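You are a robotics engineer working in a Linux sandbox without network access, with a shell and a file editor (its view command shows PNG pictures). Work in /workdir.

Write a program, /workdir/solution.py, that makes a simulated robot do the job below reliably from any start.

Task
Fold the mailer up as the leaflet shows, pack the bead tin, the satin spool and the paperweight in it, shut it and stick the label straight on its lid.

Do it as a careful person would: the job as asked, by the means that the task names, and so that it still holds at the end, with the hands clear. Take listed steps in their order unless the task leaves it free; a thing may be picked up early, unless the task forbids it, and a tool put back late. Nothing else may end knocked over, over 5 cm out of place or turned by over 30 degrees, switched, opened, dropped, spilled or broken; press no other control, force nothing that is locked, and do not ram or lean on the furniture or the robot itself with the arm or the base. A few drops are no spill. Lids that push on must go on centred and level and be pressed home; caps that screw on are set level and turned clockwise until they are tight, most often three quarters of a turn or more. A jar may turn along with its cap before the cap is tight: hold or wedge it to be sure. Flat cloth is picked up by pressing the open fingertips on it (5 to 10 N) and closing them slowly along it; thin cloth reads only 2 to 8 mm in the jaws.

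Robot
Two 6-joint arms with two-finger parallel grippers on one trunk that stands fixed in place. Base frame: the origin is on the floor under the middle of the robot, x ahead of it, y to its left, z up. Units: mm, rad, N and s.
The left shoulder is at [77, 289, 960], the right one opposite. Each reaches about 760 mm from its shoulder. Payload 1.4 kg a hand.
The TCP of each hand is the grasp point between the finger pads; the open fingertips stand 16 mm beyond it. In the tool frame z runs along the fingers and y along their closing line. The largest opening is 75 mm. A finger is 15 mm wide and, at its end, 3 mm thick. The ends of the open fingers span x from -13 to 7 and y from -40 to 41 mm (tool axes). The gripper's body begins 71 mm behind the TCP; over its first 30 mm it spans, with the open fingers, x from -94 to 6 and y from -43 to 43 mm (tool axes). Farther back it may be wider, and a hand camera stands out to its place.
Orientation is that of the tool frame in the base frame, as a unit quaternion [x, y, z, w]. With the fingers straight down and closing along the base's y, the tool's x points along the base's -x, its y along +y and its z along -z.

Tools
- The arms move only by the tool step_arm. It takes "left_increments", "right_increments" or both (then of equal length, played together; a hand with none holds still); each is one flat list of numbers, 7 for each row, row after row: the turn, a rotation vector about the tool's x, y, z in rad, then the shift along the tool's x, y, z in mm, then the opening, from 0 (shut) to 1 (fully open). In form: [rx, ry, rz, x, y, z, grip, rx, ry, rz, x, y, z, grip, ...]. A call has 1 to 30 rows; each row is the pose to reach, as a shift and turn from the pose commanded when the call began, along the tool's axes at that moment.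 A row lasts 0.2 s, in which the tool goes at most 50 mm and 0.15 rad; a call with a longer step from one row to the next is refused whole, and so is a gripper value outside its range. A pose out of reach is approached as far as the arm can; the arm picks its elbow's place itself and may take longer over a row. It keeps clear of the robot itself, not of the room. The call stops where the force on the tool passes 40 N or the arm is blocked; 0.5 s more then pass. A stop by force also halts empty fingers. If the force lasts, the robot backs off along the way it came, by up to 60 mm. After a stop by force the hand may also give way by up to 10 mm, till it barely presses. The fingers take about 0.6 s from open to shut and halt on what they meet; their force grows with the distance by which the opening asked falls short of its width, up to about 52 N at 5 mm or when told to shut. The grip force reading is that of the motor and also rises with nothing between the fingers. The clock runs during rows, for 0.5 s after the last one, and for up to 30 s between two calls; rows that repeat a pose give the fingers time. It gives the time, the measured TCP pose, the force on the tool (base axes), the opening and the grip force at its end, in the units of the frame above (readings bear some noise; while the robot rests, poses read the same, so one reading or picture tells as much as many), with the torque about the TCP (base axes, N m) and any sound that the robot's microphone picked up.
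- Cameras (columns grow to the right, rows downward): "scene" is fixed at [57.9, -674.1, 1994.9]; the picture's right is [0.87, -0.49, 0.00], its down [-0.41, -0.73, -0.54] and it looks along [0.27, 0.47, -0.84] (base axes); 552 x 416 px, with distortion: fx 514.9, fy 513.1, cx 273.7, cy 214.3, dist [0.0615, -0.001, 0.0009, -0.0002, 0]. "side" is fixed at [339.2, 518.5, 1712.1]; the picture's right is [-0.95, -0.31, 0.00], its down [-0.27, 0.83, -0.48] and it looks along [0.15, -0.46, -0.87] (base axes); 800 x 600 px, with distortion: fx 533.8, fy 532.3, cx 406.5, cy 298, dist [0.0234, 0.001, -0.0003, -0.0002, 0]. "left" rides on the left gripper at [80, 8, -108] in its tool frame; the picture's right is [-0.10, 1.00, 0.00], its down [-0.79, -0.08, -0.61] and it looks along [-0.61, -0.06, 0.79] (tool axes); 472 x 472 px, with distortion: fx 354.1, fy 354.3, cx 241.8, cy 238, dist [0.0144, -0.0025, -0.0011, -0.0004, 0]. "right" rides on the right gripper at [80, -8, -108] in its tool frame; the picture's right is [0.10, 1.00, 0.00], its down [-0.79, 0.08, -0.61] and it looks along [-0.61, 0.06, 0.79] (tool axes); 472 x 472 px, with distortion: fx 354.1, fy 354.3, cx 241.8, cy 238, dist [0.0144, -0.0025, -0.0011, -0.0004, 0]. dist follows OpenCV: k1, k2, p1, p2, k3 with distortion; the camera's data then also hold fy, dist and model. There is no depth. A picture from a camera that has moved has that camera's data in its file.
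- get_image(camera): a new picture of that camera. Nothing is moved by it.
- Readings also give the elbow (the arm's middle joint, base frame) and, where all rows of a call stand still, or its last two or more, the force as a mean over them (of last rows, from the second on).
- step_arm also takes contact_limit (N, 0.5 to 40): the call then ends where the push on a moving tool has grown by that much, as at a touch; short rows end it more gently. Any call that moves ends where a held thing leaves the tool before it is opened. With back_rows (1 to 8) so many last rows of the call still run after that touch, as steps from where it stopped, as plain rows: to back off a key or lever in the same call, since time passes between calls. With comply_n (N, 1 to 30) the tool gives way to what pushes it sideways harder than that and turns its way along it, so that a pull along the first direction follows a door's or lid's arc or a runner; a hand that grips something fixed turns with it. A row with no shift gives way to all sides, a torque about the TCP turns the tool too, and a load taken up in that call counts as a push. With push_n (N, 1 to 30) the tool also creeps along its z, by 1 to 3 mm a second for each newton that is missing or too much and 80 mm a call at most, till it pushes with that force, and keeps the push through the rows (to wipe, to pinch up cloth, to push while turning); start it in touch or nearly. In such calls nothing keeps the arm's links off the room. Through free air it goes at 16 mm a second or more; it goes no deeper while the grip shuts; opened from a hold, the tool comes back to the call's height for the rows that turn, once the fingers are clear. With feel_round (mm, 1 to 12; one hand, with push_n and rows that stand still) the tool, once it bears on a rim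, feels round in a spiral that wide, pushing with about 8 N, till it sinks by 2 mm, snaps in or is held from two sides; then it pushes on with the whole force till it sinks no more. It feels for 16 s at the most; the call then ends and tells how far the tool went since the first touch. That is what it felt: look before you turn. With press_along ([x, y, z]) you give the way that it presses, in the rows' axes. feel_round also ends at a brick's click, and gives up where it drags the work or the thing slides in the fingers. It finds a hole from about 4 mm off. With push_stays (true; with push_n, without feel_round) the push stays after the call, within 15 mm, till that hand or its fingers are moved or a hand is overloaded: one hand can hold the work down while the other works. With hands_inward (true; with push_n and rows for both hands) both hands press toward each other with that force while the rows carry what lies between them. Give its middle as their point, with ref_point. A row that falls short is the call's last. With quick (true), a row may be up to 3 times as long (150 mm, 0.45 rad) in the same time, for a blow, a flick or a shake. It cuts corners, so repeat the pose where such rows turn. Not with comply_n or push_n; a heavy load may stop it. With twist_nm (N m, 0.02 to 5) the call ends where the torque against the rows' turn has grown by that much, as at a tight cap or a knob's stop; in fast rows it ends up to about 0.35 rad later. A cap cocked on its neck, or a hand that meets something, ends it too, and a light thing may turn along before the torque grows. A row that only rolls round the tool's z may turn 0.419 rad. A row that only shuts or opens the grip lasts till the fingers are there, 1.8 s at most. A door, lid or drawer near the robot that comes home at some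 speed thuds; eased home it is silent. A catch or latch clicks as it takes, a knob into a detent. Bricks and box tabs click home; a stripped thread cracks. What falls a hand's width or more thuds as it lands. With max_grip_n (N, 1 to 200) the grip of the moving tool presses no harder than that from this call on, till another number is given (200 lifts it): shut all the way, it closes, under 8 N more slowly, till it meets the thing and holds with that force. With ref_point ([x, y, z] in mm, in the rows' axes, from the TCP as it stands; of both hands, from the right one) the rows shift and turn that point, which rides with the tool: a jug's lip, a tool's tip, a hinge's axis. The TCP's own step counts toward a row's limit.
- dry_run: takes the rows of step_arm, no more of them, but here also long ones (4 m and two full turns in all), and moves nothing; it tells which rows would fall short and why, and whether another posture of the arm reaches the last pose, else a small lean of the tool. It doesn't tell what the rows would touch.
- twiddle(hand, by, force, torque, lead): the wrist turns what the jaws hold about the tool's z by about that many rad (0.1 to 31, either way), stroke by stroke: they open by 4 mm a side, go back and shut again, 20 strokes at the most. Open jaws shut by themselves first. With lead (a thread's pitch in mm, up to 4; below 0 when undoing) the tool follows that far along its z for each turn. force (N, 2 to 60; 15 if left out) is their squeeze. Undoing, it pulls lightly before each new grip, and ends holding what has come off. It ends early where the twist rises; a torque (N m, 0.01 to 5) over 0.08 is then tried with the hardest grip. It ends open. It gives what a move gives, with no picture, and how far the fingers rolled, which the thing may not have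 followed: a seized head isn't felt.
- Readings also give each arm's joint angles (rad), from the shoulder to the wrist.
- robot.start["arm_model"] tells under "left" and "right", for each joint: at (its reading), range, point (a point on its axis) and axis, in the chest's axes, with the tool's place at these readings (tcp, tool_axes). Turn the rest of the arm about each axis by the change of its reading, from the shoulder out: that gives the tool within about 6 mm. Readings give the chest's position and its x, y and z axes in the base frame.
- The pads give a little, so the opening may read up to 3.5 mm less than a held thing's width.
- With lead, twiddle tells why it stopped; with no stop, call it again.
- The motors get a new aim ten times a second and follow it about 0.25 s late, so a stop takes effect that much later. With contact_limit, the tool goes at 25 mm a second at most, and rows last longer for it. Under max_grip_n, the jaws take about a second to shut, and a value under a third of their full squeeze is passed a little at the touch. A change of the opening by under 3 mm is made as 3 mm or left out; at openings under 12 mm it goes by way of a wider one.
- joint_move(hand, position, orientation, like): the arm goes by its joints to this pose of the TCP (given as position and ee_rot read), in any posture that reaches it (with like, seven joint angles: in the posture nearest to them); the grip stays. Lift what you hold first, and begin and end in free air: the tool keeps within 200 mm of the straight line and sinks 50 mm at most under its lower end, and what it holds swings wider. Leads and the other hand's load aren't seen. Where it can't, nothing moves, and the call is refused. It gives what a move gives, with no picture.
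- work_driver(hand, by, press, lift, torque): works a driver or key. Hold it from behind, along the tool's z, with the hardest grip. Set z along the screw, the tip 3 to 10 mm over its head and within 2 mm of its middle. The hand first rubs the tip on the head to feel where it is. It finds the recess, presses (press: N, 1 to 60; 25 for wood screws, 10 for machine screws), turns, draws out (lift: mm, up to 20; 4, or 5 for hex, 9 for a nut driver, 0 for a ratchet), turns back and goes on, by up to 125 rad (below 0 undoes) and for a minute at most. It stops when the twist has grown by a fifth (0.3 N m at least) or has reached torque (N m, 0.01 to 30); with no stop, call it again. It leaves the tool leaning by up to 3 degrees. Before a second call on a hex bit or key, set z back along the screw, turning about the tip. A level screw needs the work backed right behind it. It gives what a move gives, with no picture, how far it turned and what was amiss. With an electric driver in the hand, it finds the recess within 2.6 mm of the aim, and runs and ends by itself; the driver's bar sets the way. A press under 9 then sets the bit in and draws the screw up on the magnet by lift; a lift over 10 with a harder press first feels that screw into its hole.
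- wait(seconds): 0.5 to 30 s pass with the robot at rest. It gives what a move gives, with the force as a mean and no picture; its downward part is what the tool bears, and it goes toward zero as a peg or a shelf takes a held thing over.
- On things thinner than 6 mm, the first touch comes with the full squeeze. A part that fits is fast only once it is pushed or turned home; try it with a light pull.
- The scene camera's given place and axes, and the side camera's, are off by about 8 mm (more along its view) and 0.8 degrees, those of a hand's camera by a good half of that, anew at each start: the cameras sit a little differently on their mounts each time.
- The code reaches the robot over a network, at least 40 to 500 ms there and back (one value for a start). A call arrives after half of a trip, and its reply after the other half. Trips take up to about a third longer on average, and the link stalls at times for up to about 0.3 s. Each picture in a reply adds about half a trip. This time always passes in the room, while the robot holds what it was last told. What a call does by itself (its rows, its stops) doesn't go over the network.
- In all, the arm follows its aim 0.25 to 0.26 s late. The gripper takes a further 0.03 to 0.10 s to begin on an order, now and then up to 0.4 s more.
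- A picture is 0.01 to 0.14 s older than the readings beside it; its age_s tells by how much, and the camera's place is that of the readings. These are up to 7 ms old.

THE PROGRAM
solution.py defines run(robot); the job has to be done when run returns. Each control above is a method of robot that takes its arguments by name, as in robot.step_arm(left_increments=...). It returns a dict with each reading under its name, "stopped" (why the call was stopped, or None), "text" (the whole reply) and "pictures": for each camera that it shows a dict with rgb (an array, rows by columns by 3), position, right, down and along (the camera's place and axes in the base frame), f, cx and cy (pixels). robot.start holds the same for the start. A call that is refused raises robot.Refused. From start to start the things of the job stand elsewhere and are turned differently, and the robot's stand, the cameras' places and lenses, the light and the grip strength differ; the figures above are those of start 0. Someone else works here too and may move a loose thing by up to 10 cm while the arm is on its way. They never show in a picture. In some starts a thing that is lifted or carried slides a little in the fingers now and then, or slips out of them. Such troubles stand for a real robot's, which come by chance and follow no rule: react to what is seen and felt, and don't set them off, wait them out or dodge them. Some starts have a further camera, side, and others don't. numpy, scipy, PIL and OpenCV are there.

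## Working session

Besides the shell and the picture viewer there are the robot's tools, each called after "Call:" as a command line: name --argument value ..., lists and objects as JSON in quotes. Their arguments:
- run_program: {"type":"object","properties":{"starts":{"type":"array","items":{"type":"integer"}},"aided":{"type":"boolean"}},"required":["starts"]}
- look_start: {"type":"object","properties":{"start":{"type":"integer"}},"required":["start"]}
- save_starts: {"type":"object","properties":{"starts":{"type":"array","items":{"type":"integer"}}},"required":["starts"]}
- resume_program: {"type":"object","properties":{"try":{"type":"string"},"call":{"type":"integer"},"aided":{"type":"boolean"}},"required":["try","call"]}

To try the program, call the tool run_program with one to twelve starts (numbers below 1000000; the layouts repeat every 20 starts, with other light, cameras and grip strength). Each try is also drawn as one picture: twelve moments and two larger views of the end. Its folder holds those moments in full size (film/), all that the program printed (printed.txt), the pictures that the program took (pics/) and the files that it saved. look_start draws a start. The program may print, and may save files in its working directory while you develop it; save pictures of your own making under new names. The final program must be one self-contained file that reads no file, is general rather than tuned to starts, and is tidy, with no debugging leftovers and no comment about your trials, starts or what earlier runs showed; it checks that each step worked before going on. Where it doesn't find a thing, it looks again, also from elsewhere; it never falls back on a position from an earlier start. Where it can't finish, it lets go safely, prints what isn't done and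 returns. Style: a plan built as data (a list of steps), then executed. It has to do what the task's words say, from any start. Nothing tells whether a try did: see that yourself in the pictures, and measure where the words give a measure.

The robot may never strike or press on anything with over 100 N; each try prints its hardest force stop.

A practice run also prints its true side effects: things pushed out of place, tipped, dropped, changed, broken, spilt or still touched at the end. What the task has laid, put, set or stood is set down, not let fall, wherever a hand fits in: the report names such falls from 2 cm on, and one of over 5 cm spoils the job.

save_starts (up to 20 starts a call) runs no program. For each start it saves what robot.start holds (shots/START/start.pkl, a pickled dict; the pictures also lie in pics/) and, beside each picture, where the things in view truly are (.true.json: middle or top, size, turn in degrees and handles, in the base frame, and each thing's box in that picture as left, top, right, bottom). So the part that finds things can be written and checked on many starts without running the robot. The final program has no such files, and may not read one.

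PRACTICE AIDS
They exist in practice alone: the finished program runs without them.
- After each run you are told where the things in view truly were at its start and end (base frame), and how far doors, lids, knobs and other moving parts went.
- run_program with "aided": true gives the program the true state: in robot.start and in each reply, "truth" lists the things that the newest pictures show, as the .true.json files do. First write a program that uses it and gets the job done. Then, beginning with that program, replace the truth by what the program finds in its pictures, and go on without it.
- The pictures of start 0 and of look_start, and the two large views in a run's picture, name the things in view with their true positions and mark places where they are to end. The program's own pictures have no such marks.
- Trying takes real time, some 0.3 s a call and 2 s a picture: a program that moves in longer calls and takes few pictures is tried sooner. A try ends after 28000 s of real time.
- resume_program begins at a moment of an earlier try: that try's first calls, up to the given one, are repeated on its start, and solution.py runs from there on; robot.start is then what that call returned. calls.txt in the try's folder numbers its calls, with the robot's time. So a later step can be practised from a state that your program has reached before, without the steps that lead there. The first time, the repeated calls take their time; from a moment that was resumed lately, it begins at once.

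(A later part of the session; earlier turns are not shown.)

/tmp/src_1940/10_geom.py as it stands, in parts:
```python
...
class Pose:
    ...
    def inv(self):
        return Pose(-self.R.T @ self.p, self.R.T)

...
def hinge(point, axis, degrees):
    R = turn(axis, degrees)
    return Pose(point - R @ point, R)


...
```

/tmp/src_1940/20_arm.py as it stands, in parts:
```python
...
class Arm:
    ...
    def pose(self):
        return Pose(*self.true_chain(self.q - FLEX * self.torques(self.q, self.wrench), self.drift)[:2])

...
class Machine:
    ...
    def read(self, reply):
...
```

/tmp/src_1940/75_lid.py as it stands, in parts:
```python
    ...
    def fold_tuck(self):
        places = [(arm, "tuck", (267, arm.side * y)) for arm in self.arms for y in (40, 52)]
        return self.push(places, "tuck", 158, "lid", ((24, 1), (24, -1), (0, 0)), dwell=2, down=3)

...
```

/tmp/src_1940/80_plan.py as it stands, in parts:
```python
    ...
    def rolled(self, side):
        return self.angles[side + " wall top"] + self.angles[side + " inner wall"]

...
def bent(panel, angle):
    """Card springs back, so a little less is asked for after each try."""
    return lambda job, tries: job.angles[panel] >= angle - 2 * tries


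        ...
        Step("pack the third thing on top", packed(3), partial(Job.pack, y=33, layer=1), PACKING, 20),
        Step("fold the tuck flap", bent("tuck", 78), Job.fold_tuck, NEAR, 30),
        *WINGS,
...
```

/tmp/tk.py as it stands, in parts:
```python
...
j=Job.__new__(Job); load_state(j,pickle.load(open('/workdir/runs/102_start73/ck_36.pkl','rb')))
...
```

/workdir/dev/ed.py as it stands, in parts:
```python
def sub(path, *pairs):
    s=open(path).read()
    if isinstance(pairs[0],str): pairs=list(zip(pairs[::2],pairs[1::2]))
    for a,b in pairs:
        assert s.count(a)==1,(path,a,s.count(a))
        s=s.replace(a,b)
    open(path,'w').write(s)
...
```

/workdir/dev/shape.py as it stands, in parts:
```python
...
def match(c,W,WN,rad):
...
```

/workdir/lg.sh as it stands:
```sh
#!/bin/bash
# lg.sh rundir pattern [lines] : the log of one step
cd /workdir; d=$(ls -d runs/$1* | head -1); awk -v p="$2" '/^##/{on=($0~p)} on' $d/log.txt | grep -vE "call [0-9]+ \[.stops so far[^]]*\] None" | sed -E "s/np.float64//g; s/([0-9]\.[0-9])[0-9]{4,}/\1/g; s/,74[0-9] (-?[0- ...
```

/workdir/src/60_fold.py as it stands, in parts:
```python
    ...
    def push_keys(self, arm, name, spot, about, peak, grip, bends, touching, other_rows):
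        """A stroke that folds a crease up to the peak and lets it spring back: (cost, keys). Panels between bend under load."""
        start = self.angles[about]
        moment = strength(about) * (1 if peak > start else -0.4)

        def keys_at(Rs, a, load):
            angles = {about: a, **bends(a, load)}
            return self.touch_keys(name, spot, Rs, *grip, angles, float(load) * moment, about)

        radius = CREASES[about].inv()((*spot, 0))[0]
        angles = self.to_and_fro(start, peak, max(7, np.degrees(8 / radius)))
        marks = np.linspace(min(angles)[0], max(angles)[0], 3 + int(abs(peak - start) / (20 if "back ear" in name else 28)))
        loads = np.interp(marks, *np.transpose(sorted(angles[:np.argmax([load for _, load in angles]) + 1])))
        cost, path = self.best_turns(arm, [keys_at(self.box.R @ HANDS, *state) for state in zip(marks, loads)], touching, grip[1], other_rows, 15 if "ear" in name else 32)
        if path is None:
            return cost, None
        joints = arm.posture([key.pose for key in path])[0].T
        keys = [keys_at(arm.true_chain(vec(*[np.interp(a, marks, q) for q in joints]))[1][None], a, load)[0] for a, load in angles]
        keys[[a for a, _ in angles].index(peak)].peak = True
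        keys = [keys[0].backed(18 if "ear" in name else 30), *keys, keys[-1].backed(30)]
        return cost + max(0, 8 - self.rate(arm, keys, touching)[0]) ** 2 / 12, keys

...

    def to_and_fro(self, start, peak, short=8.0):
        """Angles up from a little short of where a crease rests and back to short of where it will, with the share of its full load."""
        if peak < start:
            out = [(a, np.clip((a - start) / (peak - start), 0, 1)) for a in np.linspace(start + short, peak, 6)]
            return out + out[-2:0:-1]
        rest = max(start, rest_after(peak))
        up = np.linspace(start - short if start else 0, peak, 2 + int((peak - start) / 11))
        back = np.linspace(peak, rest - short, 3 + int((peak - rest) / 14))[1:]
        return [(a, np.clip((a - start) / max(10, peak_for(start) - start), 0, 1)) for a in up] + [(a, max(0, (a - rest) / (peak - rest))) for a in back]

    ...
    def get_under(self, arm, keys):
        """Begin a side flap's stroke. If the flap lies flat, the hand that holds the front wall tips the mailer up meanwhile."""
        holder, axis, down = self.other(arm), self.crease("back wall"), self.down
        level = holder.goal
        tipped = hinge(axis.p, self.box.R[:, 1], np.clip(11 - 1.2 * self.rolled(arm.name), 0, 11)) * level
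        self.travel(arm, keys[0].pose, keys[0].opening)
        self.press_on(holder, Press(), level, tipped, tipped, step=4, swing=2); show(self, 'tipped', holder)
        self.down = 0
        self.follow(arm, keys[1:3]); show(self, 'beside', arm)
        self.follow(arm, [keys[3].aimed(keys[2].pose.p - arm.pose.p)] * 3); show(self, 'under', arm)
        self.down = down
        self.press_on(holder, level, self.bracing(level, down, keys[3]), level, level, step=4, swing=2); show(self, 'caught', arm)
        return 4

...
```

```bash
cd /workdir && for s in 97 92; do echo "=== $s"; ./lg.sh 105_start$s 'crease' 60; done
```

```text
=== 97
## crease the right side 0 call 206
 stroke ['right inner wall'] (-inf,) () [(-20, 'stand', 0), (-20, 'stand', 1), (-21, 'stand', 2)]
 option [315.6 102.1] -17 inf
 pin left [-56.9 35. 42. ] 22 [0. 1. 0.] [0.1 0. -1. ] twist 0.0 (38, 'stand')
 stroke ['right inner wall'] (16, 2) ((26.3), 'stand') [(26, 'stand', 2), (14, 'stand', 1), (2, 'stand', 0)]
 option [338. 120.] -10 0.0
 best_key 0.0 left [-56.9 18. 42. ] [-0. -1. -0. -1. 0. -0.1 0.1 0. -1. ]
 shift [338. 120.] -10 slide 0
 state fw=85
 pin left [-56.9 -0. 42. ] 22 [-0. -1. -0.] [0.1 0. -1. ] twist 0.0 (36, 'left front ear')
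 stroke ['right inner wall'] ((7.8), 2) ((7.8), 'stand') [(8, 'stand', 2), (-4, 'stand', 1), (-16, 'stand', 0)]
232 pin l at[-56.4 -1.5 42.3] err[0.5 -1.5 0.3] felt[-0.2 0.6 -6.4] op2.6 | M340,117 -13 
234 tipped l at[-47.5 -0.1 62.5] err[-0.5 -0.1 0.1] felt[-0. 0. 0.2] op2.6 | M343,117,758 -13 t5 fw=91.3 bw=1.5
235 beside r at[10.8 -216.8 6.5] err[-1.2 -1.4 -0.3] felt[0.2 -0.5 1.6] op23.5 | M343,117,758 -13 t5 Riw=-1.0 Rwt=-1.3 Row=-4.1
236 under r at[12.2 -208.6 6.4] err[-1. -4.6 -0.7] felt[0. 2.9 -0.1] op23.8 | M343,117,757 -13 t5 Riw=-0.1 fw=92.2
237 caught r at[12.3 -208.3 6.5] err[-0.9 -4.3 -0.7] felt[0. 2.8 0.1] op23.8 | M340,118 -12 Rwt=-0.0 Row=1.1 fw=86.6 bw=-0.0
238 [84] r at[11.5 -147.8 66.7] err[-0.5 -2.3 -2.6] felt[-0. 1.5 0.6] op23.5 | M340,119 -12 Riw=12.9 Rwt=67.8 Row=2.8
239 off | M340,119 -12 Riw=1.3 Rwt=32.0 Row=0.7
 state fw=85 Rwt=18 Riw=18
## crease the left side 0 call 249
 pin right [-56.9 -18. 42. ] 22 [-0. -1. -0.] [0.1 0. -1. ] twist 0.0 (42, 'stand')
 stroke ['left inner wall'] ((-13.4), 0) ((-13.4), 'feeder') [(-13, 'feeder', 0), (-22, 'feeder', 1), (-28, 'feeder', 2)]
 option [330.6 119.8] -13 89.6
 pin right [-56.9 -18. 42. ] 22 [-0. -1. -0.] [0.1 0. -1. ] twist 0.0 (25, 'stand')
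 stroke ['left inner wall'] (16, 0) ((29.0), 'feeder') [(29, 'feeder', 0), (21, 'feeder', 1), (11, 'feeder', 2)]
 option [310. 70.] -20 0.0
 best_key 0.0 left [-56.9 18. 42. ] [-0. -1. -0. -1. 0. -0.1 0.1 0. -1. ]
 shift [310. 70.] -20 drag 0
255 pinched l at[-56.5 18.2 41.3] err[-0.3 0.1 -1.5] felt[-0.7 0.5 2.5] op2.6 | M339,119 -12 
256 dragged l at[-61.1 -27.9 41.9] err[1.5 0.1 -0.9] felt[-0.5 0.4 1.8] op2.6 | M321,70 -19 
 state fw=85 Rwt=17 Riw=17
 pin right [-56.9 -18. 42. ] 22 [-0. -1. -0.] [0.1 0. -1. ] twist 0.0 (26, 'stand')
 stroke ['left inner wall'] (16, 0) ((28.4), 'feeder') [(28, 'feeder', 0), (19, 'feeder', 1), (9, 'feeder', 2)]
269 pin r at[-57.9 -18. 40.5] err[-1. -0. -1.5] felt[-0.1 -0.3 -5.9] op2.3 | M320,70 -19 fw=85.5
271 tipped r at[-48.9 -18.9 60.9] err[-1.8 -0.9 -1.5] felt[0.1 -0.1 1.3] op2.3 | M321,70,757 -19 t5 fw=91.5 bw=1.4
272 beside l at[12.1 216.2 8.3] err[0.1 0.7 1.5] felt[0.2 -0.1 -1.2] op23.8 | M321,70,757 -19 t5 Low=-2.7
273 under l at[9.6 202.6 5.3] err[-2.4 -2.1 -0.1] felt[0.2 -2. -0.4] op23.8 | M320,67,758 -19 t5 Liw=-1.0 Lwt=-1.3
274 caught l at[10.7 202.9 4.9] err[-1.3 -1.8 -0.4] felt[-0. -2. 0.1] op23.8 | M319,67 -19 fw=86.2 bw=-0.0 Low=1.1 Liw=-0.1 Lwt=0.1
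275 [84] l at[10.7 145.3 65.1] err[-1.3 -0.2 -4.2] felt[-0.1 -1.4 0.9] op23.8 | M319,67 -19 Low=2.7 Liw=12.2 Lwt=68.3
276 off | M319,67 -19 Low=0.7 Liw=1.3 Lwt=31.9
 state fw=85 Lwt=38 Liw=-4 Rwt=17 Riw=16
=== 92
## crease the right side 0 call 157
 pin left [-54. 18. 42.1] 22 [0. 1. 0.] [0. 0. -1.] twist 0.0 (52, 'front wall')
 stroke ['right inner wall'] ((-12.6), 2) ((-12.6), 'stand') [(-13, 'stand', 2), (-23, 'stand', 0), (-23, 'stand', 1)]
 option [378.2 69.2] -27 82.0
 pin left [-54. 18. 42.1] 22 [0. 1. 0.] [0. 0. -1.] twist 0.0 (52, 'front wall')
 stroke ['right inner wall'] ((14.4), 2) ((14.4), 'board') [(14, 'board', 2), (12, 'board', 0), (11, 'board', 1)]
 option [407. 120.] -10 1.6
 best_key 0.0 left [-54. -0. 42.1] [0. 1. 0. 1. -0. 0. 0. 0. -1.]
 shift [407. 120.] -10 slide 0
 state fw=90 Lfe=-23 Rfe=-32
 pin left [-54. 18. 42.1] 22 [0. 1. 0.] [0. 0. -1.] twist 0.0 (52, 'front wall')
 stroke ['right inner wall'] (16, 0) ((17.3), 'board') [(17, 'board', 0), (10, 'board', 1), (7, 'board', 2)]
181 pin l at[-54.1 17.5 41.9] err[-0.1 -0.5 -0.2] felt[-0.3 0.3 -7. ] op2.5 | M402,116 -14 fw=89.8
183 tipped l at[-45.5 16.9 62.1] err[-1.3 -1.1 0.1] felt[0.1 0.1 0.4] op2.5 | M405,115,758 -14 t5 fw=95.6 bw=1.3
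184 beside r at[-11.7 -218.5 7.6] err[0.3 -3.1 0.8] felt[0. 1.3 -2.3] op24.0 | M405,115,758 -14 t5 Row=-4.7 Riw=-1.0 Rwt=-1.4
185 under r at[-11.6 -204.3 7.9] err[0.6 -1.9 1.8] felt[0. 3.6 -2. ] op24.0 | M406,116,759 -14 t4 fw=97.3 bw=0.2
186 caught r at[-11.5 -204. 7.9] err[0.8 -1.7 1.9] felt[0. 3.4 -1.7] op24.0 | M403,118 -14 fw=90.5 Row=1.7 Riw=0.2 Rwt=0.4
187 [84] r at[-11.3 -150.7 66.2] err[0.7 -5.2 -3.2] felt[-0.1 3.4 -1.5] op24.0 | M403,118 -14 Row=11.4 Riw=13.4 Rwt=50.9
188 [84] r at[-11.8 -146.2 67.8] err[0.6 -4.3 -3.7] felt[-0.1 2.7 -0.9] op24.0 | M403,119 -14 Rwt=56.1
189 off | M403,119 -14 Row=0.6 Riw=2.6 Rwt=26.4
 state fw=89 Lfe=-22 Rfe=-31 Rwt=14 Riw=14
## crease the left side 0 call 198
 pin right [-54.7 -15.2 42.5] 22 [0. -1. -0.3] [0. 0.3 -1. ] twist 0.0 (49, 'front wall')
 stroke ['left inner wall'] ((-9.1), 0) ((-9.1), 'feeder') [(-9, 'feeder', 0), (-9, 'feeder', 1), (-11, 'feeder', 2)]
 option [400.9 118.1] -13 52.7
 pin right [-54.7 -35. 42.1] 22 [-0. -1. -0.] [0. 0. -1.] twist 0.0 (45, 'right front ear')
 stroke ['left inner wall'] ((2.6), 0) ((2.6), 'feeder') [(3, 'feeder', 0), (-3, 'feeder', 1), (-9, 'feeder', 2)]
 option [380. 110.] -20 13.4
 pin right [-54.7 -35. 42.1] 22 [-0. -1. -0.] [0. 0. -1.] twist 0.0 (45, 'right front ear')
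 stroke ['left inner wall'] ((-9.1), 0) ((-9.1), 'feeder') [(-9, 'feeder', 0), (-9, 'feeder', 1), (-9, 'feeder', 2)]
 option [375. 100.] -10 52.7
 pin right [-54.7 -35. 42.1] 22 [-0. -1. -0.] [0. 0. -1.] twist 0.0 (45, 'right front ear')
 stroke ['left inner wall'] (16, 0) ((17.7), 'joints') [(18, 'joints', 0), (25, 'joints', 1), (31, 'joints', 2)]
 option [370. 70.] -24 0.0
 best_key 0.0 left [-54.7 -0. 42.1] [0. 1. 0. 1. -0. 0. 0. 0. -1.]
 shift [370. 70.] -24 drag 0
203 pinched l at[-55.2 0.5 41.2] err[1. 1. -0.5] felt[-0.2 -0.2 0.4] op2.5 | M401,119 -14 fw=88.8
204 dragged l at[-74. -42.9 41.1] err[0.5 1. -0.7] felt[-0.1 -0.1 0.2] op2.5 | M370,72 -24 
 state fw=90 Lfe=-22 Rfe=-32 Rwt=14 Riw=13
 pin right [-54. -35. 42.1] 22 [-0. -1. -0.] [0. 0. -1.] twist 0.0 (45, 'right front ear')
 stroke ['left inner wall'] (16, 0) ((21.1), 'joints') [(21, 'joints', 0), (28, 'joints', 1), (33, 'feeder', 2)]
216 pin r at[-53.7 -34.3 43. ] err[0.3 0.7 0.9] felt[0.1 -0.1 -8.3] op2.5 | M370,71 -24 fw=89.7
218 tipped r at[-44.8 -34. 61.8] err[-0.6 1. -0.2] felt[-0. 0.2 -0.3] op2.5 | M372,73,757 -24 t5 fw=95.6 bw=1.2
219 beside l at[12.5 216.8 7.9] err[0.5 1.4 1. ] felt[-0.2 -0.1 -0.1] op23.8 | M372,73,757 -24 t5 Low=-3.0
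220 under l at[11.1 204.3 4.8] err[-0.4 0.2 -1.1] felt[0.2 -2.3 -0.9] op24.0 | M370,70,753 -24 t4 fw=96.7 Low=-1.6 Lwt=-1.0
221 caught l at[11.6 204.1 4.6] err[0.1 0. -1.2] felt[0. -2.3 -0.7] op24.0 | M369,69 -24 fw=89.8 Low=0.7 Lwt=-0.1 bw=-0.1
222 [84] l at[11.8 147.5 66.3] err[-0.2 2. -3.1] felt[-0.1 -2.3 -0.3] op24.0 | M368,67 -25 Low=10.6 Lwt=54.2 Liw=13.0
223 off | M368,67 -25 Low=0.3 Lwt=24.6 Liw=2.2
 state fw=89 Lfe=-22 Lwt=14 Liw=14 Rfe=-32 Rwt=14 Riw=13
```

```bash
cd /workdir && export OMP_NUM_THREADS=1 OPENBLAS_NUM_THREADS=1 && python3 - <<'E'
exec(open('dev/ed.py').read())
sub('src/60_fold.py', """        tipped = hinge(axis.p, self.box.R[:, 1], np.clip(11 - 1.2 * self.rolled(arm.name), 0, 11)) * level
""", """        rise = np.clip(13 - 1.3 * self.rolled(arm.name), 0, 13)
        tipped = hinge(axis.p, self.box.R[:, 1], np.degrees(rise / -axis.inv()(keys[2].pose.p)[0])) * level
""")
sub('src/75_lid.py', '"tuck", 158, "lid"', '"tuck", 144, "lid"')
sub('src/80_plan.py', 'bent("tuck", 78)', 'bent("tuck", 77)')
E
./build.sh dev/e1.py && (MD=/tmp/mock1 python3 dev/mock.py 14 > /tmp/m1.txt 2>&1 & MD=/tmp/mock2 python3 dev/mock.py 17 > /tmp/m2.txt 2>&1; wait); tail -3 /tmp/m1.txt /tmp/m2.txt; nproc; awk '/^##/{on=($0~"crease")} on' /tmp/mock1/log.txt | cut -c1-170 | head -30
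```

```text
1
## crease the right side 0 call 230
   pin left [-53.9  32.2  42.5] 22 [ 0.  -1.   0.3] [-0.  -0.3 -1. ] twist 0.0 (12, 'left front ear')
  stroke ['right inner wall'] (np.float64(-1.835187636263818), 2) (np.float64(-1.835187636263818), 'stand') [(-2, 'stand', 2), (-11, 'stand', 1), (-14, 'stand', 0)]
  option [370.  90.] -25 19.0
   pin left [-53.9  32.2  42.5] 22 [ 0.  -1.   0.3] [-0.  -0.3 -1. ] twist 0.0 (11, 'lid')
  stroke ['right inner wall'] (np.float64(11.607640003880944), 0) (np.float64(14.073718978469078), 'right lid wing') [(14, 'right lid wing', 0), (13, 'right lid wing', 2)
  option [377. 100.] -10 4.4
  best_key 0.0 right [-53.9 -35.   42.1] [-0. -1. -0. -1.  0.  0. -0.  0. -1.]
 shift [377. 100.] -10 slide 0
  state fw=90 bw=90 Lfe=86 Lbe=86 Rfe=86 Rbe=86
  look 15 call 243 box [377. 100.] -10 cpu 62 57:30
   pin left [-53.9  32.2  42.5] 22 [ 0.  -1.   0.3] [-0.  -0.3 -1. ] twist 0.0 (11, 'lid')
  stroke ['right inner wall'] (np.float64(11.539934347835114), 0) (np.float64(14.056454701386592), 'right lid wing') [(14, 'right lid wing', 0), (13, 'right lid wing', 2)
247 pin l at[-53.9 32.2 42.5] err[0. 0. 0.] felt[-0.2 0.3 -0.3] op2.6 | 
249 tipped l at[-44.1 32.2 62.2] err[0. 0. 0.] felt[-0. 0. 0.] op2.6 | 
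250 beside r at[-12. -215.4  7.2] err[0. 0. 0.] felt[0. -0. 0.] op24.0 | 
251 under r at[-12. -205.4  7.1] err[0. 0. 0.] felt[0.1 0.5 0.1] op24.0 | 
252 caught r at[-12. -205.4  7.1] err[0. 0. 0.] felt[0.1 0.5 0.1] op24.0 | 
253 [84] r at[-12. -145.3  69.5] err[0. 0. 0.] felt[-0. -0. 0.] op24.0 | 
254 off | 
  state fw=90 bw=90 Lfe=86 Lbe=86 Rfe=86 Rbe=86 Rwt=43
  look 16 call 259 box [377. 100.] -10 cpu 63 57:31
## crease the left side 0 call 315
   pin right [-53.9  -0.   42.1] 22 [-0. -1. -0.] [-0.  0. -1.] twist 0.0 (10, 'tuck')
  stroke ['left inner wall'] (np.float64(-8.52452495626892), 1) (np.float64(-8.52452495626892), 'feeder') [(-9, 'feeder', 1), (-9, 'feeder', 2), (-9, 'feeder', 0)]
  option [400. 100.] 20 48.7
   pin right [-53.9 -35.   42.1] 22 [-0. -1. -0.] [-0.  0. -1.] twist 0.0 (37, 'right inner wall')
  stroke ['left inner wall'] (np.float64(12.91830647330167), 0) (np.float64(12.91830647330167), 'left lid wing') [(13, 'left lid wing', 0), (12, 'left lid wing', 1), (7, 
  option [380.  60.] -20 3.1
  best_key 0.3 left [-53.9   2.8  42.5] [ 0.   1.   0.3  1.  -0.  -0.  -0.   0.3 -1. ]tail: option used in invalid context -- 3
```

```bash
cd /workdir && ./lg.sh 104_start84 'tuck' 40; ./lg.sh 104_start85 'tuck' 20
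```

```text
## fold the tuck flap 0 call 732
 pin right [56.3 -58.7 131.3] 30 [-0. -0.5 -0.8] [-0. 0.8 -0.5] twist 0.0 (-2, 'tuck')
 pin right [56.3 -58.7 131.3] 30 [-0. -0.5 -0.8] [-0. 0.8 -0.5] twist 0.0 (-2, 'tuck')
 pin left [56.4 61.2 136.4] 30 [0. -0.8 0.6] [-0. -0.6 -0.8] twist 0.0 (2, 'tuck')
 pin left [56.4 61.2 136.4] 30 [0. -0.8 0.6] [-0. -0.6 -0.8] twist 0.0 (2, 'tuck')
 pin right [56.3 -58.7 131.3] 30 [-0. -0.5 -0.8] [-0. 0.8 -0.5] twist 0.0 (-2, 'tuck')
 pin right [56.3 -58.7 131.3] 30 [-0. -0.5 -0.8] [-0. 0.8 -0.5] twist 0.0 (-2, 'tuck')
 pin left [56.5 58.7 139.2] 30 [0. -0.5 0.8] [-0. -0.8 -0.5] twist 0.0 (2, 'tuck')
 pin left [56.4 61.2 136.4] 30 [0. -0.8 0.6] [-0. -0.6 -0.8] twist 0.0 (2, 'tuck')
 pin left [56.4 61.2 136.4] 30 [0. -0.8 0.6] [-0. -0.6 -0.8] twist 0.0 (2, 'tuck')
 pin left [56.4 61.2 136.4] 30 [0. -0.8 0.6] [-0. -0.6 -0.8] twist 0.0 (2, 'tuck')
 pin right [56.3 -58.7 131.3] 30 [-0. -0.5 -0.8] [-0. 0.8 -0.5] twist 0.0 (-2, 'tuck')
 pin right [56.3 -58.7 131.3] 30 [-0. -0.5 -0.8] [-0. 0.8 -0.5] twist 0.0 (-2, 'tuck')
 push tuck 158 [(0.2), (1.4), (0.5), (0.1), (0.7), (0.3), (1.2), (0.2), (972.4), (0.9), (0.1), (0.3)] 12.9 ('tuck', (24, -1), (-0.0)) ('right', ((23.4), 'lid'), 'slant', [9, 2, 1, 1, 1, 1, 2
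 option [360. 40.] 0 13.0
 best_key 0.0 right [-54.7 -0. 42.1] [-0. -1. -0. -1. 0. -0. 0. 0. -1.]
 shift [360. 40.] 0 drag 0
737 pinched r at[-54.9 -0.9 39.7] err[-1.1 0. -1.2] felt[0.1 0.2 -0.3] op2.7 | M347,66 -28 
738 dragged r at[-34.8 -54.8 39.8] err[-2.4 -0.8 -1.1] felt[0.3 0.2 -0.4] op2.7 | M345,34 0 
 state fw=89 bw=89 Lfe=90 Lbe=90 Low=90 Lwt=90 Liw=90 Rfe=90 Rbe=90 Row=90 Rwt=90 Riw=90
 pin right [56.1 -58.7 131.3] 30 [-0. -0.5 -0.8] [-0. 0.8 -0.5] twist 0.0 (-2, 'tuck')
 pin right [56.1 -58.7 131.3] 30 [-0. -0.5 -0.8] [-0. 0.8 -0.5] twist 0.0 (-2, 'tuck')
 pin left [56.2 61.2 136.4] 30 [0. -0.8 0.6] [-0. -0.6 -0.8] twist 0.0 (2, 'tuck')
 pin left [56.2 61.2 136.4] 30 [0. -0.8 0.6] [-0. -0.6 -0.8] twist 0.0 (2, 'tuck')
 pin right [56.1 -58.7 131.3] 30 [-0. -0.5 -0.8] [-0. 0.8 -0.5] twist 0.0 (-2, 'tuck')
 pin right [56.1 -58.7 131.3] 30 [-0. -0.5 -0.8] [-0. 0.8 -0.5] twist 0.0 (-2, 'tuck')
 pin left [56.2 58.7 139.3] 30 [0. -0.5 0.8] [-0. -0.8 -0.5] twist 0.0 (2, 'tuck')
 pin left [56.2 61.2 136.4] 30 [0. -0.8 0.6] [-0. -0.6 -0.8] twist 0.0 (2, 'tuck')
 pin left [56.2 61.2 136.4] 30 [0. -0.8 0.6] [-0. -0.6 -0.8] twist 0.0 (2, 'tuck')
 pin left [56.2 61.2 136.4] 30 [0. -0.8 0.6] [-0. -0.6 -0.8] twist 0.0 (2, 'tuck')
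 pin right [56.1 -58.7 131.3] 30 [-0. -0.5 -0.8] [-0. 0.8 -0.5] twist 0.0 (-2, 'tuck')
 pin right [56.1 -58.7 131.3] 30 [-0. -0.5 -0.8] [-0. 0.8 -0.5] twist 0.0 (-2, 'tuck')
 push tuck 158 [(0.2), (973.3), (0.4), (0.1), (0.7), (0.3), (1.2), (0.2), (0.7), (0.9), (0.1), (0.3)] 13.0 ('tuck', (24, -1), (-0.0)) ('right', ((23.4), 'lid'), 'slant', [9, 2, 1, 1, 1, 1, 2
752 pin l at[56.8 63.1 136.5] err[0.7 1.9 0.1] felt[-0.1 -0.5 -3.3] op2.3 | M346,34 0 lid=-0.8
754 [11] r at[43.8 -57.4 220.5] err[3.5 -6.3 9.9] felt[-3. 2.1 -2.8] op23.8 | M346,34,743 0 t1 lid=0.2 tuckflap=5.9
755 [11] r at[46.3 -56.6 220.3] err[8.5 -9.8 16.8] felt[-1.9 4.2 -6.2] op23.8 | M346,34,743 0 t1 tuckflap=3.6
756 [11] r at[50.5 -55.7 219.6] err[16.9 -12.8 22.9] felt[-2.5 5. -7.3] op24.2 | M346,34,743 0 t1 tuckflap=-0.9
757 [11] r at[44.2 -55.6 218.9] err[19.1 -13.3 24.5] felt[-2.6 5. -7.6] op24.2 | M346,34,743 0 t1 tuckflap=5.7
759 [32] r at[-13.4 -43. 167.2] err[-15.2 -2.7 -15. ] felt[-1.9 -1. 0.8] op23.4 | M349,37,749 1 t8 Llidwg=1.0 lid=7.2 tuckflap=34.2
762 [95] r at[1.5 -52. 158.2] err[-12.2 -8.5 -19.2] felt[0.5 0. -0.3] op23.4 | M350,36 1 Llidwg=0.1 lid=-1.1
## fold the tuck flap 0 call 767
 pin left [54. 61.2 136.4] 30 [-0. -0.8 0.6] [-0. -0.6 -0.8] twist 0.0 (2, 'tuck')
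 pin left [54. 61.2 136.4] 30 [-0. -0.8 0.6] [-0. -0.6 -0.8] twist 0.0 (2, 'tuck')
 pin right [54. -58.7 131.3] 30 [-0. -0.5 -0.8] [0. 0.8 -0.5] twist 0.0 (-2, 'tuck')
 pin right [54. -58.7 131.3] 30 [-0. -0.5 -0.8] [0. 0.8 -0.5] twist 0.0 (-2, 'tuck')
 pin right [54. -58.7 131.3] 30 [-0. -0.5 -0.8] [0. 0.8 -0.5] twist 0.0 (-2, 'tuck')
 pin right [54. -58.7 131.3] 30 [-0. -0.5 -0.8] [0. 0.8 -0.5] twist 0.0 (-2, 'tuck')
 pin left [54. 58.7 139.3] 30 [-0. -0.5 0.8] [-0. -0.8 -0.5] twist 0.0 (2, 'tuck')
 pin left [54. 61.2 136.4] 30 [-0. -0.8 0.6] [-0. -0.6 -0.8] twist 0.0 (2, 'tuck')
 pin right [54. -58.7 131.3] 30 [-0. -0.5 -0.8] [0. 0.8 -0.5] twist 0.0 (-2, 'tuck')
 pin right [54. -58.7 131.3] 30 [-0. -0.5 -0.8] [0. 0.8 -0.5] twist 0.0 (-2, 'tuck')
 pin right [54. -58.7 131.3] 30 [-0. -0.5 -0.8] [0. 0.8 -0.5] twist 0.0 (-2, 'tuck')
 pin right [54. -58.7 131.3] 30 [-0. -0.5 -0.8] [0. 0.8 -0.5] twist 0.0 (-2, 'tuck')
 push tuck 158 [(0.2), (1.2), (0.4), (0.2), (0.6), (0.4), (1.2), (0.2), (0.6), (0.8), (0.2), (0.5)] 12.9 ('tuck', (24, -1), (-0.0)) ('right', ((22.9), 'lid'), 'slant', [8, 2, 1, 1, 1, 1, 2, 
 option [360. 40.] 0 13.0
 best_key 0.0 right [-55. -18. 42.1] [-0. -1. -0. -1. 0. -0. 0. 0. -1.]
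 shift [360. 40.] 0 drag 0
772 pinched r at[-55. -18. 41.] err[-0.2 0.7 -1. ] felt[0.1 -0.2 0.3] op2.5 | M364,70 -28 
773 dragged r at[-29.3 -67.4 41.2] err[-3. 2.2 -0.9] felt[0.6 0.3 -1. ] op2.5 | M361,42 0 
 state fw=89 bw=89 Lfe=90 Lbe=90 Low=90 Lwt=90 Liw=90 Rfe=90 Rbe=90 Row=90 Rwt=90 Riw=90
```

```bash
cd /workdir && tail -n 2 /tmp/m1.txt; tail -n 2 /tmp/m2.txt; python3 - <<'E'
import glob,re,collections
res=collections.defaultdict(list)
for f in sorted(glob.glob('runs/104_start*/log.txt')):
    s=f.split('start')[1].split('/')[0]; step=None; first=False; cnt=collections.Counter()
    for l in open(f):
        if l.startswith('##'):
            m=re.match(r'## (.*) (\d+) call',l); step=m.group(1); tr=int(m.group(2)); first=True; cnt[step]+=1
        elif first and re.match(r'\d+ \[',l) and 'err[' in l and tr==0:
            e=[float(v) for v in re.search(r'err\[([^\]]*)\]',l).group(1).split()]
            res[step].append([s,round(sum(v*v for v in e)**.5)]); first=False
    for k in res:
        for r in res[k]:
            if r[0]==s: r.append(cnt[k])
for k,v in res.items(): print(k, ' '.join(f'{b}'+('' if c==1 else f'(x{c})') for a,b,c in v))
E
```

```text
END 31 tries 1476.699999999999
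mock 14 t 1477 cpu 124 ok
END 31 tries 1548.1999999999998
mock 17 t 1548 cpu 149 ok
start the back wall 3 10 6 3 10 5 9 7 7 6 4
start the front wall 2 3 4 1 10(x5) 3 5 3 2 2 9(x2) 2
lift the front wall 1 1 1 2 4 1 4 1 1 1 4 2
lift the back wall 4 4 4 4 4 4 4 2 2 4 5 4
raise the back wall 4 3 3 4 3 2 3 2 3 4 4 3
raise the front wall 1 2 2 2 2 2 2 1 1 2 3 0
start the right back ear 3 2 2 2 2 3 1 1 4 2 2 3
fold in the right back ear 1 0 2 2 2 1 2 1 2 1 2 1
start the left back ear 3 2 2 3 4 2 2 2 4 4 5
fold in the left back ear 1 2 1 1 1 2 2 4 1 1 3 3
fold in the left front ear 3 2 1 0 2 1 1 3 2 2 2 2
crease the right side 3 5 4(x2) 4 4 5 3 4(x2) 2(x4) 8(x2) 2(x8) 4(x6)
square the back wall 3 1 2 2 3 3 3 2 3 3 3
square the front wall 1 1 1 2 2 2 1 1 1 1 2
roll the right side 8 12 12 12 12 10 12 13 9 11 11
crease the left side 4 9(x2) 3 6 6(x6) 3 7 7(x3) 5 5 7(x3)
roll the left side 7 12 9 4 10 6 5 11 5 10 9
fold the tuck flap 12(x2) 1 1 2 2 13(x2) 2 0 12(x2) 2 1
fold the left wing 3 4 4 3 4 6 4 4 4 5 5(x2)
fold the right wing 5 4 5 4 6 5 3 3 5 5 4
swing the lid down 4 1 1 1 2 1 2 2 1 1 2
fold in the right front ear 1 2 2 2 2 1 2 2 1 1 1
```

```bash
cd /workdir && export OMP_NUM_THREADS=1 OPENBLAS_NUM_THREADS=1 && python3 - <<'E'
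exec(open('dev/ed.py').read())
sub('src/60_fold.py', 'def to_and_fro(self, start, peak, short=8.0):', 'def to_and_fro(self, start, peak, short=8.0, room_behind=False):',
    'start - short if start else 0, peak', 'start - short if start or room_behind else 0, peak',
    'max(7, np.degrees(8 / radius)))', 'max(7, np.degrees(8 / radius)), about == "tuck")')
E
./build.sh dev/e1.py && cat /tmp/tk.py | head -30; cat dev/help.py | head -60
```

```text
import sys,pickle,os,glob
os.makedirs('/tmp/grid',exist_ok=True); src=''.join(open(f).read() for f in sorted(glob.glob('/workdir/src/[0-8]*.py')))+open('/workdir/dev/help.py').read()
os.chdir('/tmp/grid'); exec(compile(src,'lib.py','exec'))
def LOG(*a): pass
j=Job.__new__(Job); load_state(j,pickle.load(open('/workdir/runs/102_start73/ck_36.pkl','rb')))
B=j.box.inv()
for y in (0,25,40,52):
  for grip in ((24,1),(24,-1),(0,0)):
    arm=j.right; a=(arm,'tuck',(267,-y),'tuck',158,grip,lambda a,l:{},['tuck'])
    c,keys=j.push_keys(*a,[])
    if not keys: continue
    s,pin=j.best_pin(j.left,'lid',3,keys); pr=j.key_rows(j.left,[pin])[0]
    c,keys=j.push_keys(*a,pr)
    if not keys: continue
    k=[k for k in keys if k.peak][0]; P=B*k.pose; rows=j.key_rows(arm,[k])[0]; r=j.room(arm,rows,k.angles,['tuck'],pr)
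    A,Bb=arm_balls(arm,rows),arm_balls(j.left,pr); D=cdist(A[0][0],Bb[0][0])-A[1][:,None]-Bb[1]; i,m=np.unravel_index(D.argmin(),D.shape)
    print(y,grip,round(c,1),round(s,1),P.p.round(),'z',P.R[:,2].round(2),'x',P.R[:,0].round(2),'at',k.press.at.round(),[(round(g[0]),n) for g,n in sorted((tuple(g),n) for n,g in r.items())[:3]],'balls',i,m,round(D.min()), (B*pin.pose).R[:,[0,2]].T.round(1).ravel())


import pickle, os, base64, zlib, traceback
np.set_printoptions(precision=1, suppress=True, linewidth=200)
RESUME = None
PARTS = 3
T0, CAP = __import__('time').time(), 62
def LOG(*a):
    if a[0] == '##' and __import__('time').time() - T0 > 60 * CAP: raise Unfinished('time cap')
    print(*a, file=open('log.txt', 'a'))
class Proxy:
    def __init__(s, r, n=0):
        s.r, s.n, s.start, s.Refused = r, n, r.start, r.Refused; s.mark = 0; s.truth = {}; s.fresh = set(); s.note(r.start); s.npic = 0
    def note(s, r):
        if 'truth' in r:
            s.fresh = {t['name'] for t in r['truth']}
            for t in r['truth']: s.truth[t['name']] = dict(t, seen=s.n)
    def __getattr__(s, k):
        def f(*a, **kw):
            r = getattr(s.r, k)(*a, **kw); s.n += 1; s.note(r)
            if k == 'get_image': s.lastpic = r
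            if 'text' in r:
                odd = [l for l in r['text'].split('\n') if l and not l.startswith(('t:', 'left_', 'right_', 'chest', 'left joints', 'right joints', 'taken', 'stops so far'))]
                if odd or r.get('stopped'): LOG('   call', s.n, odd, r.get('stopped'))
            return r
        return f
def _plain(o):
    if isinstance(o, Pose): return ('__pose', o.p, o.R)
    if isinstance(o, Camera): return None
    if isinstance(o, Slab): return ('__slab', _plain(vars(o)))
    if isinstance(o, dict): return {k: _plain(v) for k, v in o.items() if not isinstance(k, Arm)}
    if isinstance(o, list): return [_plain(v) for v in o]
    return o
def _rich(o):
    if isinstance(o, tuple) and len(o) == 2 and isinstance(o[0], str) and o[0] == '__slab':
        b = Slab.__new__(Slab); vars(b).update(_rich(o[1])); return b
    if isinstance(o, tuple) and len(o) == 3 and isinstance(o[0], str) and o[0] == '__pose': return Pose(o[1], o[2])
    if isinstance(o, dict): return {k: _rich(v) for k, v in o.items()}
    if isinstance(o, list): return [_rich(v) for v in o]
    return o
def state(j):
    return dict(n=j.robot.n, job=_plain({k: v for k, v in vars(j).items() if k not in ('robot', 'reply', 'left', 'right', 'arms')}), arms=[_plain(vars(a)) for a in j.arms])
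def ckpt(j, name):
    pickle.dump(state(j), open(f'ck_{name}.pkl', 'wb')); LOG('== ckpt', name, 'call', j.robot.n, 't', j.reply['t'])
def load_state(j, S):
    j.arms = []
    for d in S['arms']:
        a = Arm.__new__(Arm); a.wrench = np.zeros(6); a.load = 0.0; vars(a).update(_rich(d)); a.limits[2, 0] = .3; j.arms.append(a)
    j.angles = dict.fromkeys(PANELS, 0.0); j.things = {}; j.down = 0; j.clicks = 0
    j.left, j.right = j.arms; vars(j).update(_rich(S['job']))
def begin(robot):
    if RESUME is None:
        j = Job(Proxy(robot)); j.resumed = False; return j
    S = pickle.loads(zlib.decompress(base64.b64decode(RESUME)))
    j = Job.__new__(Job); j.robot = Proxy(robot, S['n']); load_state(j, S); j.resumed = True
    j.reply = robot.start if 't' in robot.start else {'t': 0}
    return j
SHORT = {'left': 'L', 'right': 'R', 'front': 'f', 'back': 'b', 'wall': 'w', 'ear': 'e', 'outer': 'o', 'inner': 'i', 'top': 't', 'lid': 'lid', 'wing': 'wg'}
def hinges(j):
    T = j.robot.truth
```

```bash
cd /workdir && export OMP_NUM_THREADS=1 OPENBLAS_NUM_THREADS=1 && head -5 /tmp/tk.py > /tmp/tk2.py && cat >> /tmp/tk2.py <<'E'
print(j.angles)
def LOG(*a):
    if a[0].strip()=='push': print(*a)
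c,act=j.fold_tuck(); print(c)
E
python3 /tmp/tk2.py
```

```text
{'floor': 0.0, 'front wall': np.float64(89.11686374772175), 'back wall': np.float64(88.36489718035756), 'lid': np.float64(0.931375397481094), 'tuck': np.float64(0.3430469193486865), 'left front ear': 90.0, 'left back ear': 90.0, 'left outer wall': 90.0, 'left wall top': 90.0, 'left inner wall': 90.0, 'left lid wing': np.float64(0.3506430073630997), 'right front ear': 90.0, 'right back ear': 90.0, 'right outer wall': 90.0, 'right wall top': 90.0, 'right inner wall': 90.0, 'right lid wing': np.float64(0.24749812247034164)}
  push tuck 144 [np.float64(0.2), np.float64(1.0), np.float64(0.6), np.float64(0.1), np.float64(0.4), np.float64(0.4), np.float64(1.5), np.float64(0.4), np.float64(0.6), np.float64(0.6), np.float64(0.1), np.float64(0.4)] 21.84718935507578 ('tuck', (24, -1), np.float64(-4.8435673417728795)) ('right', (np.float64(11.372807818906693), 'joints'), 'slant', [1, 1, 1, 1, 1, 1, 1])
21.84718935507578
```

Call:
run_program --starts '[100,101,102,103,113,115,116,118,117,109,112,119]' --aided true

```text
start 100: the program ran to its end; ended at 2263 s after 911 calls; force stops 0; side effects: none; picture: runs/106_start100/film.png
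truly, at the start (base frame, mm): mailer middle [403.0, 73.0, 741.0], turned -71.0 degrees; bead tin middle [478.0, -280.0, 758.0], turned -98.0 degrees; mailer inside top [407.0, 75.0, 743.0], turned -71.0 degrees; satin spool middle [392.0, -260.0, 758.0], turned -98.0 degrees; paperweight middle [565.0, -287.0, 758.0], turned -92.0 degrees; label middle [434.0, 377.0, 815.0], turned -93.0 degrees; mailer left front ear middle [289.0, 150.0, 741.0], turned to -0.0 degrees (shut 90.0, open 0.0); mailer front wall middle [322.0, 46.0, 741.0], turned to 0.0 degrees (shut 90.0, open 0.0); mailer left outer wall middle [365.0, 187.0, 741.0], turned to -0.0 degrees (shut 90.0, open 0.0); mailer left wall top middle [354.0, 220.0, 741.0], turned to 0.0 degrees (shut 90.0, open 0.0); mailer left inner wall middle [343.0, 253.0, 741.0], turned to 0.0 degrees (shut 90.0, open 0.0); mailer left back ear middle [448.0, 203.0, 741.0], turned to 0.0 degrees (shut 90.0, open 0.0); mailer back wall middle [484.0, 101.0, 741.0], turned to -0.0 degrees (shut 90.0, open 0.0); mailer right front ear middle [358.0, -56.0, 741.0], turned to -0.0 degrees (shut 90.0, open 0.0); mailer right outer wall middle [441.0, -40.0, 741.0], turned to -0.0 degrees (shut 90.0, open 0.0); mailer left lid wing middle [532.0, 222.0, 741.0], turned to 0.0 degrees (shut 90.0, open 0.0)
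truly, at the end (base frame, mm): label middle [382.0, 97.0, 804.0], turned -114.0 degrees; mailer right wall top middle [348.0, 21.0, 805.0], turned to 88.8 degrees (shut 90.0, open 0.0); mailer left wall top middle [417.0, 177.0, 805.0], turned to 89.0 degrees (shut 90.0, open 0.0); mailer left front ear middle [389.0, 189.0, 772.0], turned to 89.5 degrees (shut 90.0, open 0.0); mailer right outer wall middle [346.0, 18.0, 773.0], turned to 89.6 degrees (shut 90.0, open 0.0); mailer right lid wing middle [353.0, 30.0, 779.0], turned to 95.7 degrees (shut 90.0, open 0.0); mailer right inner wall middle [349.0, 24.0, 774.0], turned to 90.5 degrees (shut 90.0, open 0.0); mailer front wall middle [332.0, 121.0, 773.0], turned to 89.2 degrees (shut 90.0, open 0.0); mailer left lid wing middle [413.0, 166.0, 779.0], turned to 95.8 degrees (shut 90.0, open 0.0); mailer left outer wall middle [418.0, 180.0, 773.0], turned to 89.6 degrees (shut 90.0, open 0.0); mailer tuck flap middle [335.0, 119.0, 772.0], turned to 88.3 degrees (shut 90.0, open 0.0); mailer left inner wall middle [415.0, 173.0, 774.0], turned to 90.4 degrees (shut 90.0, open 0.0); mailer lid middle [382.0, 98.0, 802.0], turned to 91.3 degrees (shut 90.0, open 0.0); label feeder middle [472.0, 375.0, 777.0], turned -93.0 degrees; mailer back wall middle [431.0, 77.0, 773.0], turned to 91.2 degrees (shut 90.0, open 0.0); order picking board middle [478.0, -275.0, 744.0], turned -98.0 degrees
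truly, parts that move: mailer left front ear turns from 90 (shut) to 0 (open) degrees: -0 at the start, -21.6 to 154.8 on the way, 89.5 at the end; mailer front wall turns from 90 (shut) to 0 (open) degrees: 0 at the start, 0 to 145.6 on the way, 89.2 at the end; mailer left outer wall turns from 90 (shut) to 0 (open) degrees: -0 at the start, -6.6 to 90.4 on the way, 89.6 at the end; mailer left wall top turns from 90 (shut) to 0 (open) degrees: 0 at the start, -0.5 to 99.5 on the way, 89 at the end; mailer left inner wall turns from 90 (shut) to 0 (open) degrees: 0 at the start, -0.2 to 105.9 on the way, 90.4 at the end; mailer left back ear turns from 90 (shut) to 0 (open) degrees: 0 at the start, -25 to 150 on the way, 89.5 at the end; mailer back wall turns from 90 (shut) to 0 (open) degrees: -0 at the start, -0 to 153.3 on the way, 91.2 at the end; mailer right front ear turns from 90 (shut) to 0 (open) degrees: -0 at the start, -20.9 to 150 on the way, 89.5 at the end
END 34 tries 2262.0

start 101: the program ran to its end; ended at 671 s after 272 calls; force stops 0; side effects: none; picture: runs/106_start101/film.png
truly, at the start (base frame, mm): mailer middle [327.0, 89.0, 741.0], turned -99.0 degrees; bead tin middle [379.0, -203.0, 758.0], turned -76.0 degrees; mailer inside top [331.0, 89.0, 743.0], turned -99.0 degrees; satin spool middle [291.0, -215.0, 758.0], turned -76.0 degrees; paperweight middle [463.0, -178.0, 758.0], turned -70.0 degrees; label middle [277.0, 418.0, 815.0], turned -96.0 degrees; mailer left front ear middle [260.0, 210.0, 741.0], turned to -0.0 degrees (shut 90.0, open 0.0); mailer left outer wall middle [345.0, 208.0, 741.0], turned to -0.0 degrees (shut 90.0, open 0.0); mailer front wall middle [242.0, 102.0, 741.0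], turned to 0.0 degrees (shut 90.0, open 0.0); mailer left wall top middle [350.0, 243.0, 741.0], turned to 0.0 degrees (shut 90.0, open 0.0); mailer left inner wall middle [355.0, 276.0, 741.0], turned to 0.0 degrees (shut 90.0, open 0.0); mailer left back ear middle [426.0, 184.0, 741.0], turned to 0.0 degrees (shut 90.0, open 0.0); mailer back wall middle [411.0, 77.0, 741.0], turned to -0.0 degrees (shut 90.0, open 0.0); mailer right inner wall middle [298.0, -98.0, 741.0], turned to 0.0 degrees (shut 90.0, open 0.0); order picking board middle [378.0, -198.0, 744.0], turned -76.0 degrees; mailer right wall top middle [304.0, -64.0, 741.0], turned to 0.0 degrees (shut 90.0, open 0.0)
truly, at the end (base frame, mm): mailer middle [382.0, 130.0, 742.0], turned -99.0 degrees; bead tin middle [379.0, -203.0, 758.0], turned -76.0 degrees; mailer inside top [385.0, 130.0, 743.0], turned -99.0 degrees; satin spool middle [291.0, -215.0, 758.0], turned -76.0 degrees; paperweight middle [463.0, -178.0, 758.0], turned -70.0 degrees; label middle [276.0, 418.0, 815.0], turned -96.0 degrees; label feeder middle [314.0, 414.0, 777.0], turned -96.0 degrees; mailer left front ear middle [315.0, 251.0, 742.0], turned to 0.1 degrees (shut 90.0, open 0.0); mailer right front ear middle [282.0, 36.0, 742.0], turned to 0.2 degrees (shut 90.0, open 0.0); mailer left inner wall middle [411.0, 317.0, 742.0], turned to 0.3 degrees (shut 90.0, open 0.0); mailer right inner wall middle [352.0, -57.0, 742.0], turned to 0.1 degrees (shut 90.0, open 0.0); mailer left wall top middle [405.0, 283.0, 742.0], turned to 0.3 degrees (shut 90.0, open 0.0); mailer right wall top middle [358.0, -23.0, 742.0], turned to 0.2 degrees (shut 90.0, open 0.0); mailer left outer wall middle [400.0, 249.0, 742.0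], turned to 0.2 degrees (shut 90.0, open 0.0); mailer right outer wall middle [363.0, 12.0, 741.0], turned to -0.0 degrees (shut 90.0, open 0.0); mailer right back ear middle [440.0, 12.0, 763.0], turned to 14.7 degrees (shut 90.0, open 0.0)
truly, parts that move: mailer left front ear turns from 90 (shut) to 0 (open) degrees: -0 at the start, -0.1 to 0.2 on the way, 0.1 at the end; mailer left outer wall turns from 90 (shut) to 0 (open) degrees: -0 at the start, -0 to 0.3 on the way, 0.2 at the end; mailer front wall turns from 90 (shut) to 0 (open) degrees: 0 at the start, -0.1 to 0.1 on the way, -0 at the end; mailer left wall top turns from 90 (shut) to 0 (open) degrees: 0 at the start, 0 to 0.4 on the way, 0.3 at the end; mailer left inner wall turns from 90 (shut) to 0 (open) degrees: 0 at the start, 0 to 0.4 on the way, 0.3 at the end; mailer left back ear turns from 90 (shut) to 0 (open) degrees: 0 at the start, 0 to 0.1 on the way, 0 at the end; mailer back wall turns from 90 (shut) to 0 (open) degrees: -0 at the start, -0 to 84.7 on the way, 32.6 at the end; mailer right inner wall turns from 90 (shut) to 0 (open) degrees: 0 at the start, 0 to 0.1 on the way, 0.1 at the end
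start the front wall: the arm stopped short: out of reach
start the front wall: the hands have no room for it
start the front wall: the hands have no room for it
start the front wall: the hands have no room for it
start the front wall: the hands have no room for it
STOP could not start the front wall

start 102: the program ran to its end; ended at 2731 s after 1127 calls; force stops 0; side effects: none; picture: runs/106_start102/film.png
truly, at the start (base frame, mm): mailer middle [299.0, 158.0, 741.0], turned -79.0 degrees; bead tin middle [390.0, -183.0, 758.0], turned 67.0 degrees; mailer inside top [303.0, 159.0, 743.0], turned -79.0 degrees; satin spool middle [468.0, -225.0, 758.0], turned 67.0 degrees; paperweight middle [307.0, -154.0, 758.0], turned 73.0 degrees; label middle [341.0, 496.0, 815.0], turned -86.0 degrees; mailer left back ear middle [361.0, 280.0, 741.0], turned to 0.0 degrees (shut 90.0, open 0.0); mailer left outer wall middle [277.0, 276.0, 741.0], turned to -0.0 degrees (shut 90.0, open 0.0); mailer back wall middle [383.0, 174.0, 741.0], turned to -0.0 degrees (shut 90.0, open 0.0); mailer left wall top middle [270.0, 310.0, 741.0], turned to 0.0 degrees (shut 90.0, open 0.0); mailer left front ear middle [196.0, 249.0, 741.0], turned to -0.0 degrees (shut 90.0, open 0.0); mailer left inner wall middle [264.0, 344.0, 741.0], turned to 0.0 degrees (shut 90.0, open 0.0); mailer left lid wing middle [447.0, 288.0, 741.0], turned to 0.0 degrees (shut 90.0, open 0.0); mailer right inner wall middle [334.0, -28.0, 741.0], turned to 0.0 degrees (shut 90.0, open 0.0); mailer front wall middle [215.0, 142.0, 741.0], turned to 0.0 degrees (shut 90.0, open 0.0); mailer lid middle [465.0, 189.0, 741.0], turned to -0.0 degrees (shut 90.0, open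 0.0)
truly, at the end (base frame, mm): label middle [394.0, 83.0, 804.0], turned -115.0 degrees; mailer right wall top middle [351.0, 9.0, 805.0], turned to 89.4 degrees (shut 90.0, open 0.0); mailer left wall top middle [422.0, 164.0, 805.0], turned to 90.3 degrees (shut 90.0, open 0.0); mailer right outer wall middle [350.0, 6.0, 773.0], turned to 89.6 degrees (shut 90.0, open 0.0); mailer right lid wing middle [357.0, 18.0, 779.0], turned to 95.3 degrees (shut 90.0, open 0.0); mailer left front ear middle [394.0, 177.0, 772.0], turned to 89.5 degrees (shut 90.0, open 0.0); mailer right inner wall middle [353.0, 13.0, 774.0], turned to 90.0 degrees (shut 90.0, open 0.0); mailer front wall middle [337.0, 109.0, 773.0], turned to 89.3 degrees (shut 90.0, open 0.0); mailer tuck flap middle [340.0, 108.0, 772.0], turned to 88.2 degrees (shut 90.0, open 0.0); mailer left lid wing middle [419.0, 155.0, 779.0], turned to 95.0 degrees (shut 90.0, open 0.0); mailer lid middle [387.0, 87.0, 802.0], turned to 91.4 degrees (shut 90.0, open 0.0); mailer left outer wall middle [423.0, 167.0, 773.0], turned to 89.6 degrees (shut 90.0, open 0.0); mailer left inner wall middle [420.0, 161.0, 774.0], turned to 89.1 degrees (shut 90.0, open 0.0); order picking board middle [388.0, -188.0, 744.0], turned 67.0 degrees; label feeder middle [379.0, 498.0, 777.0], turned -86.0 degrees; mailer back wall middle [435.0, 65.0, 773.0], turned to 91.1 degrees (shut 90.0, open 0.0)
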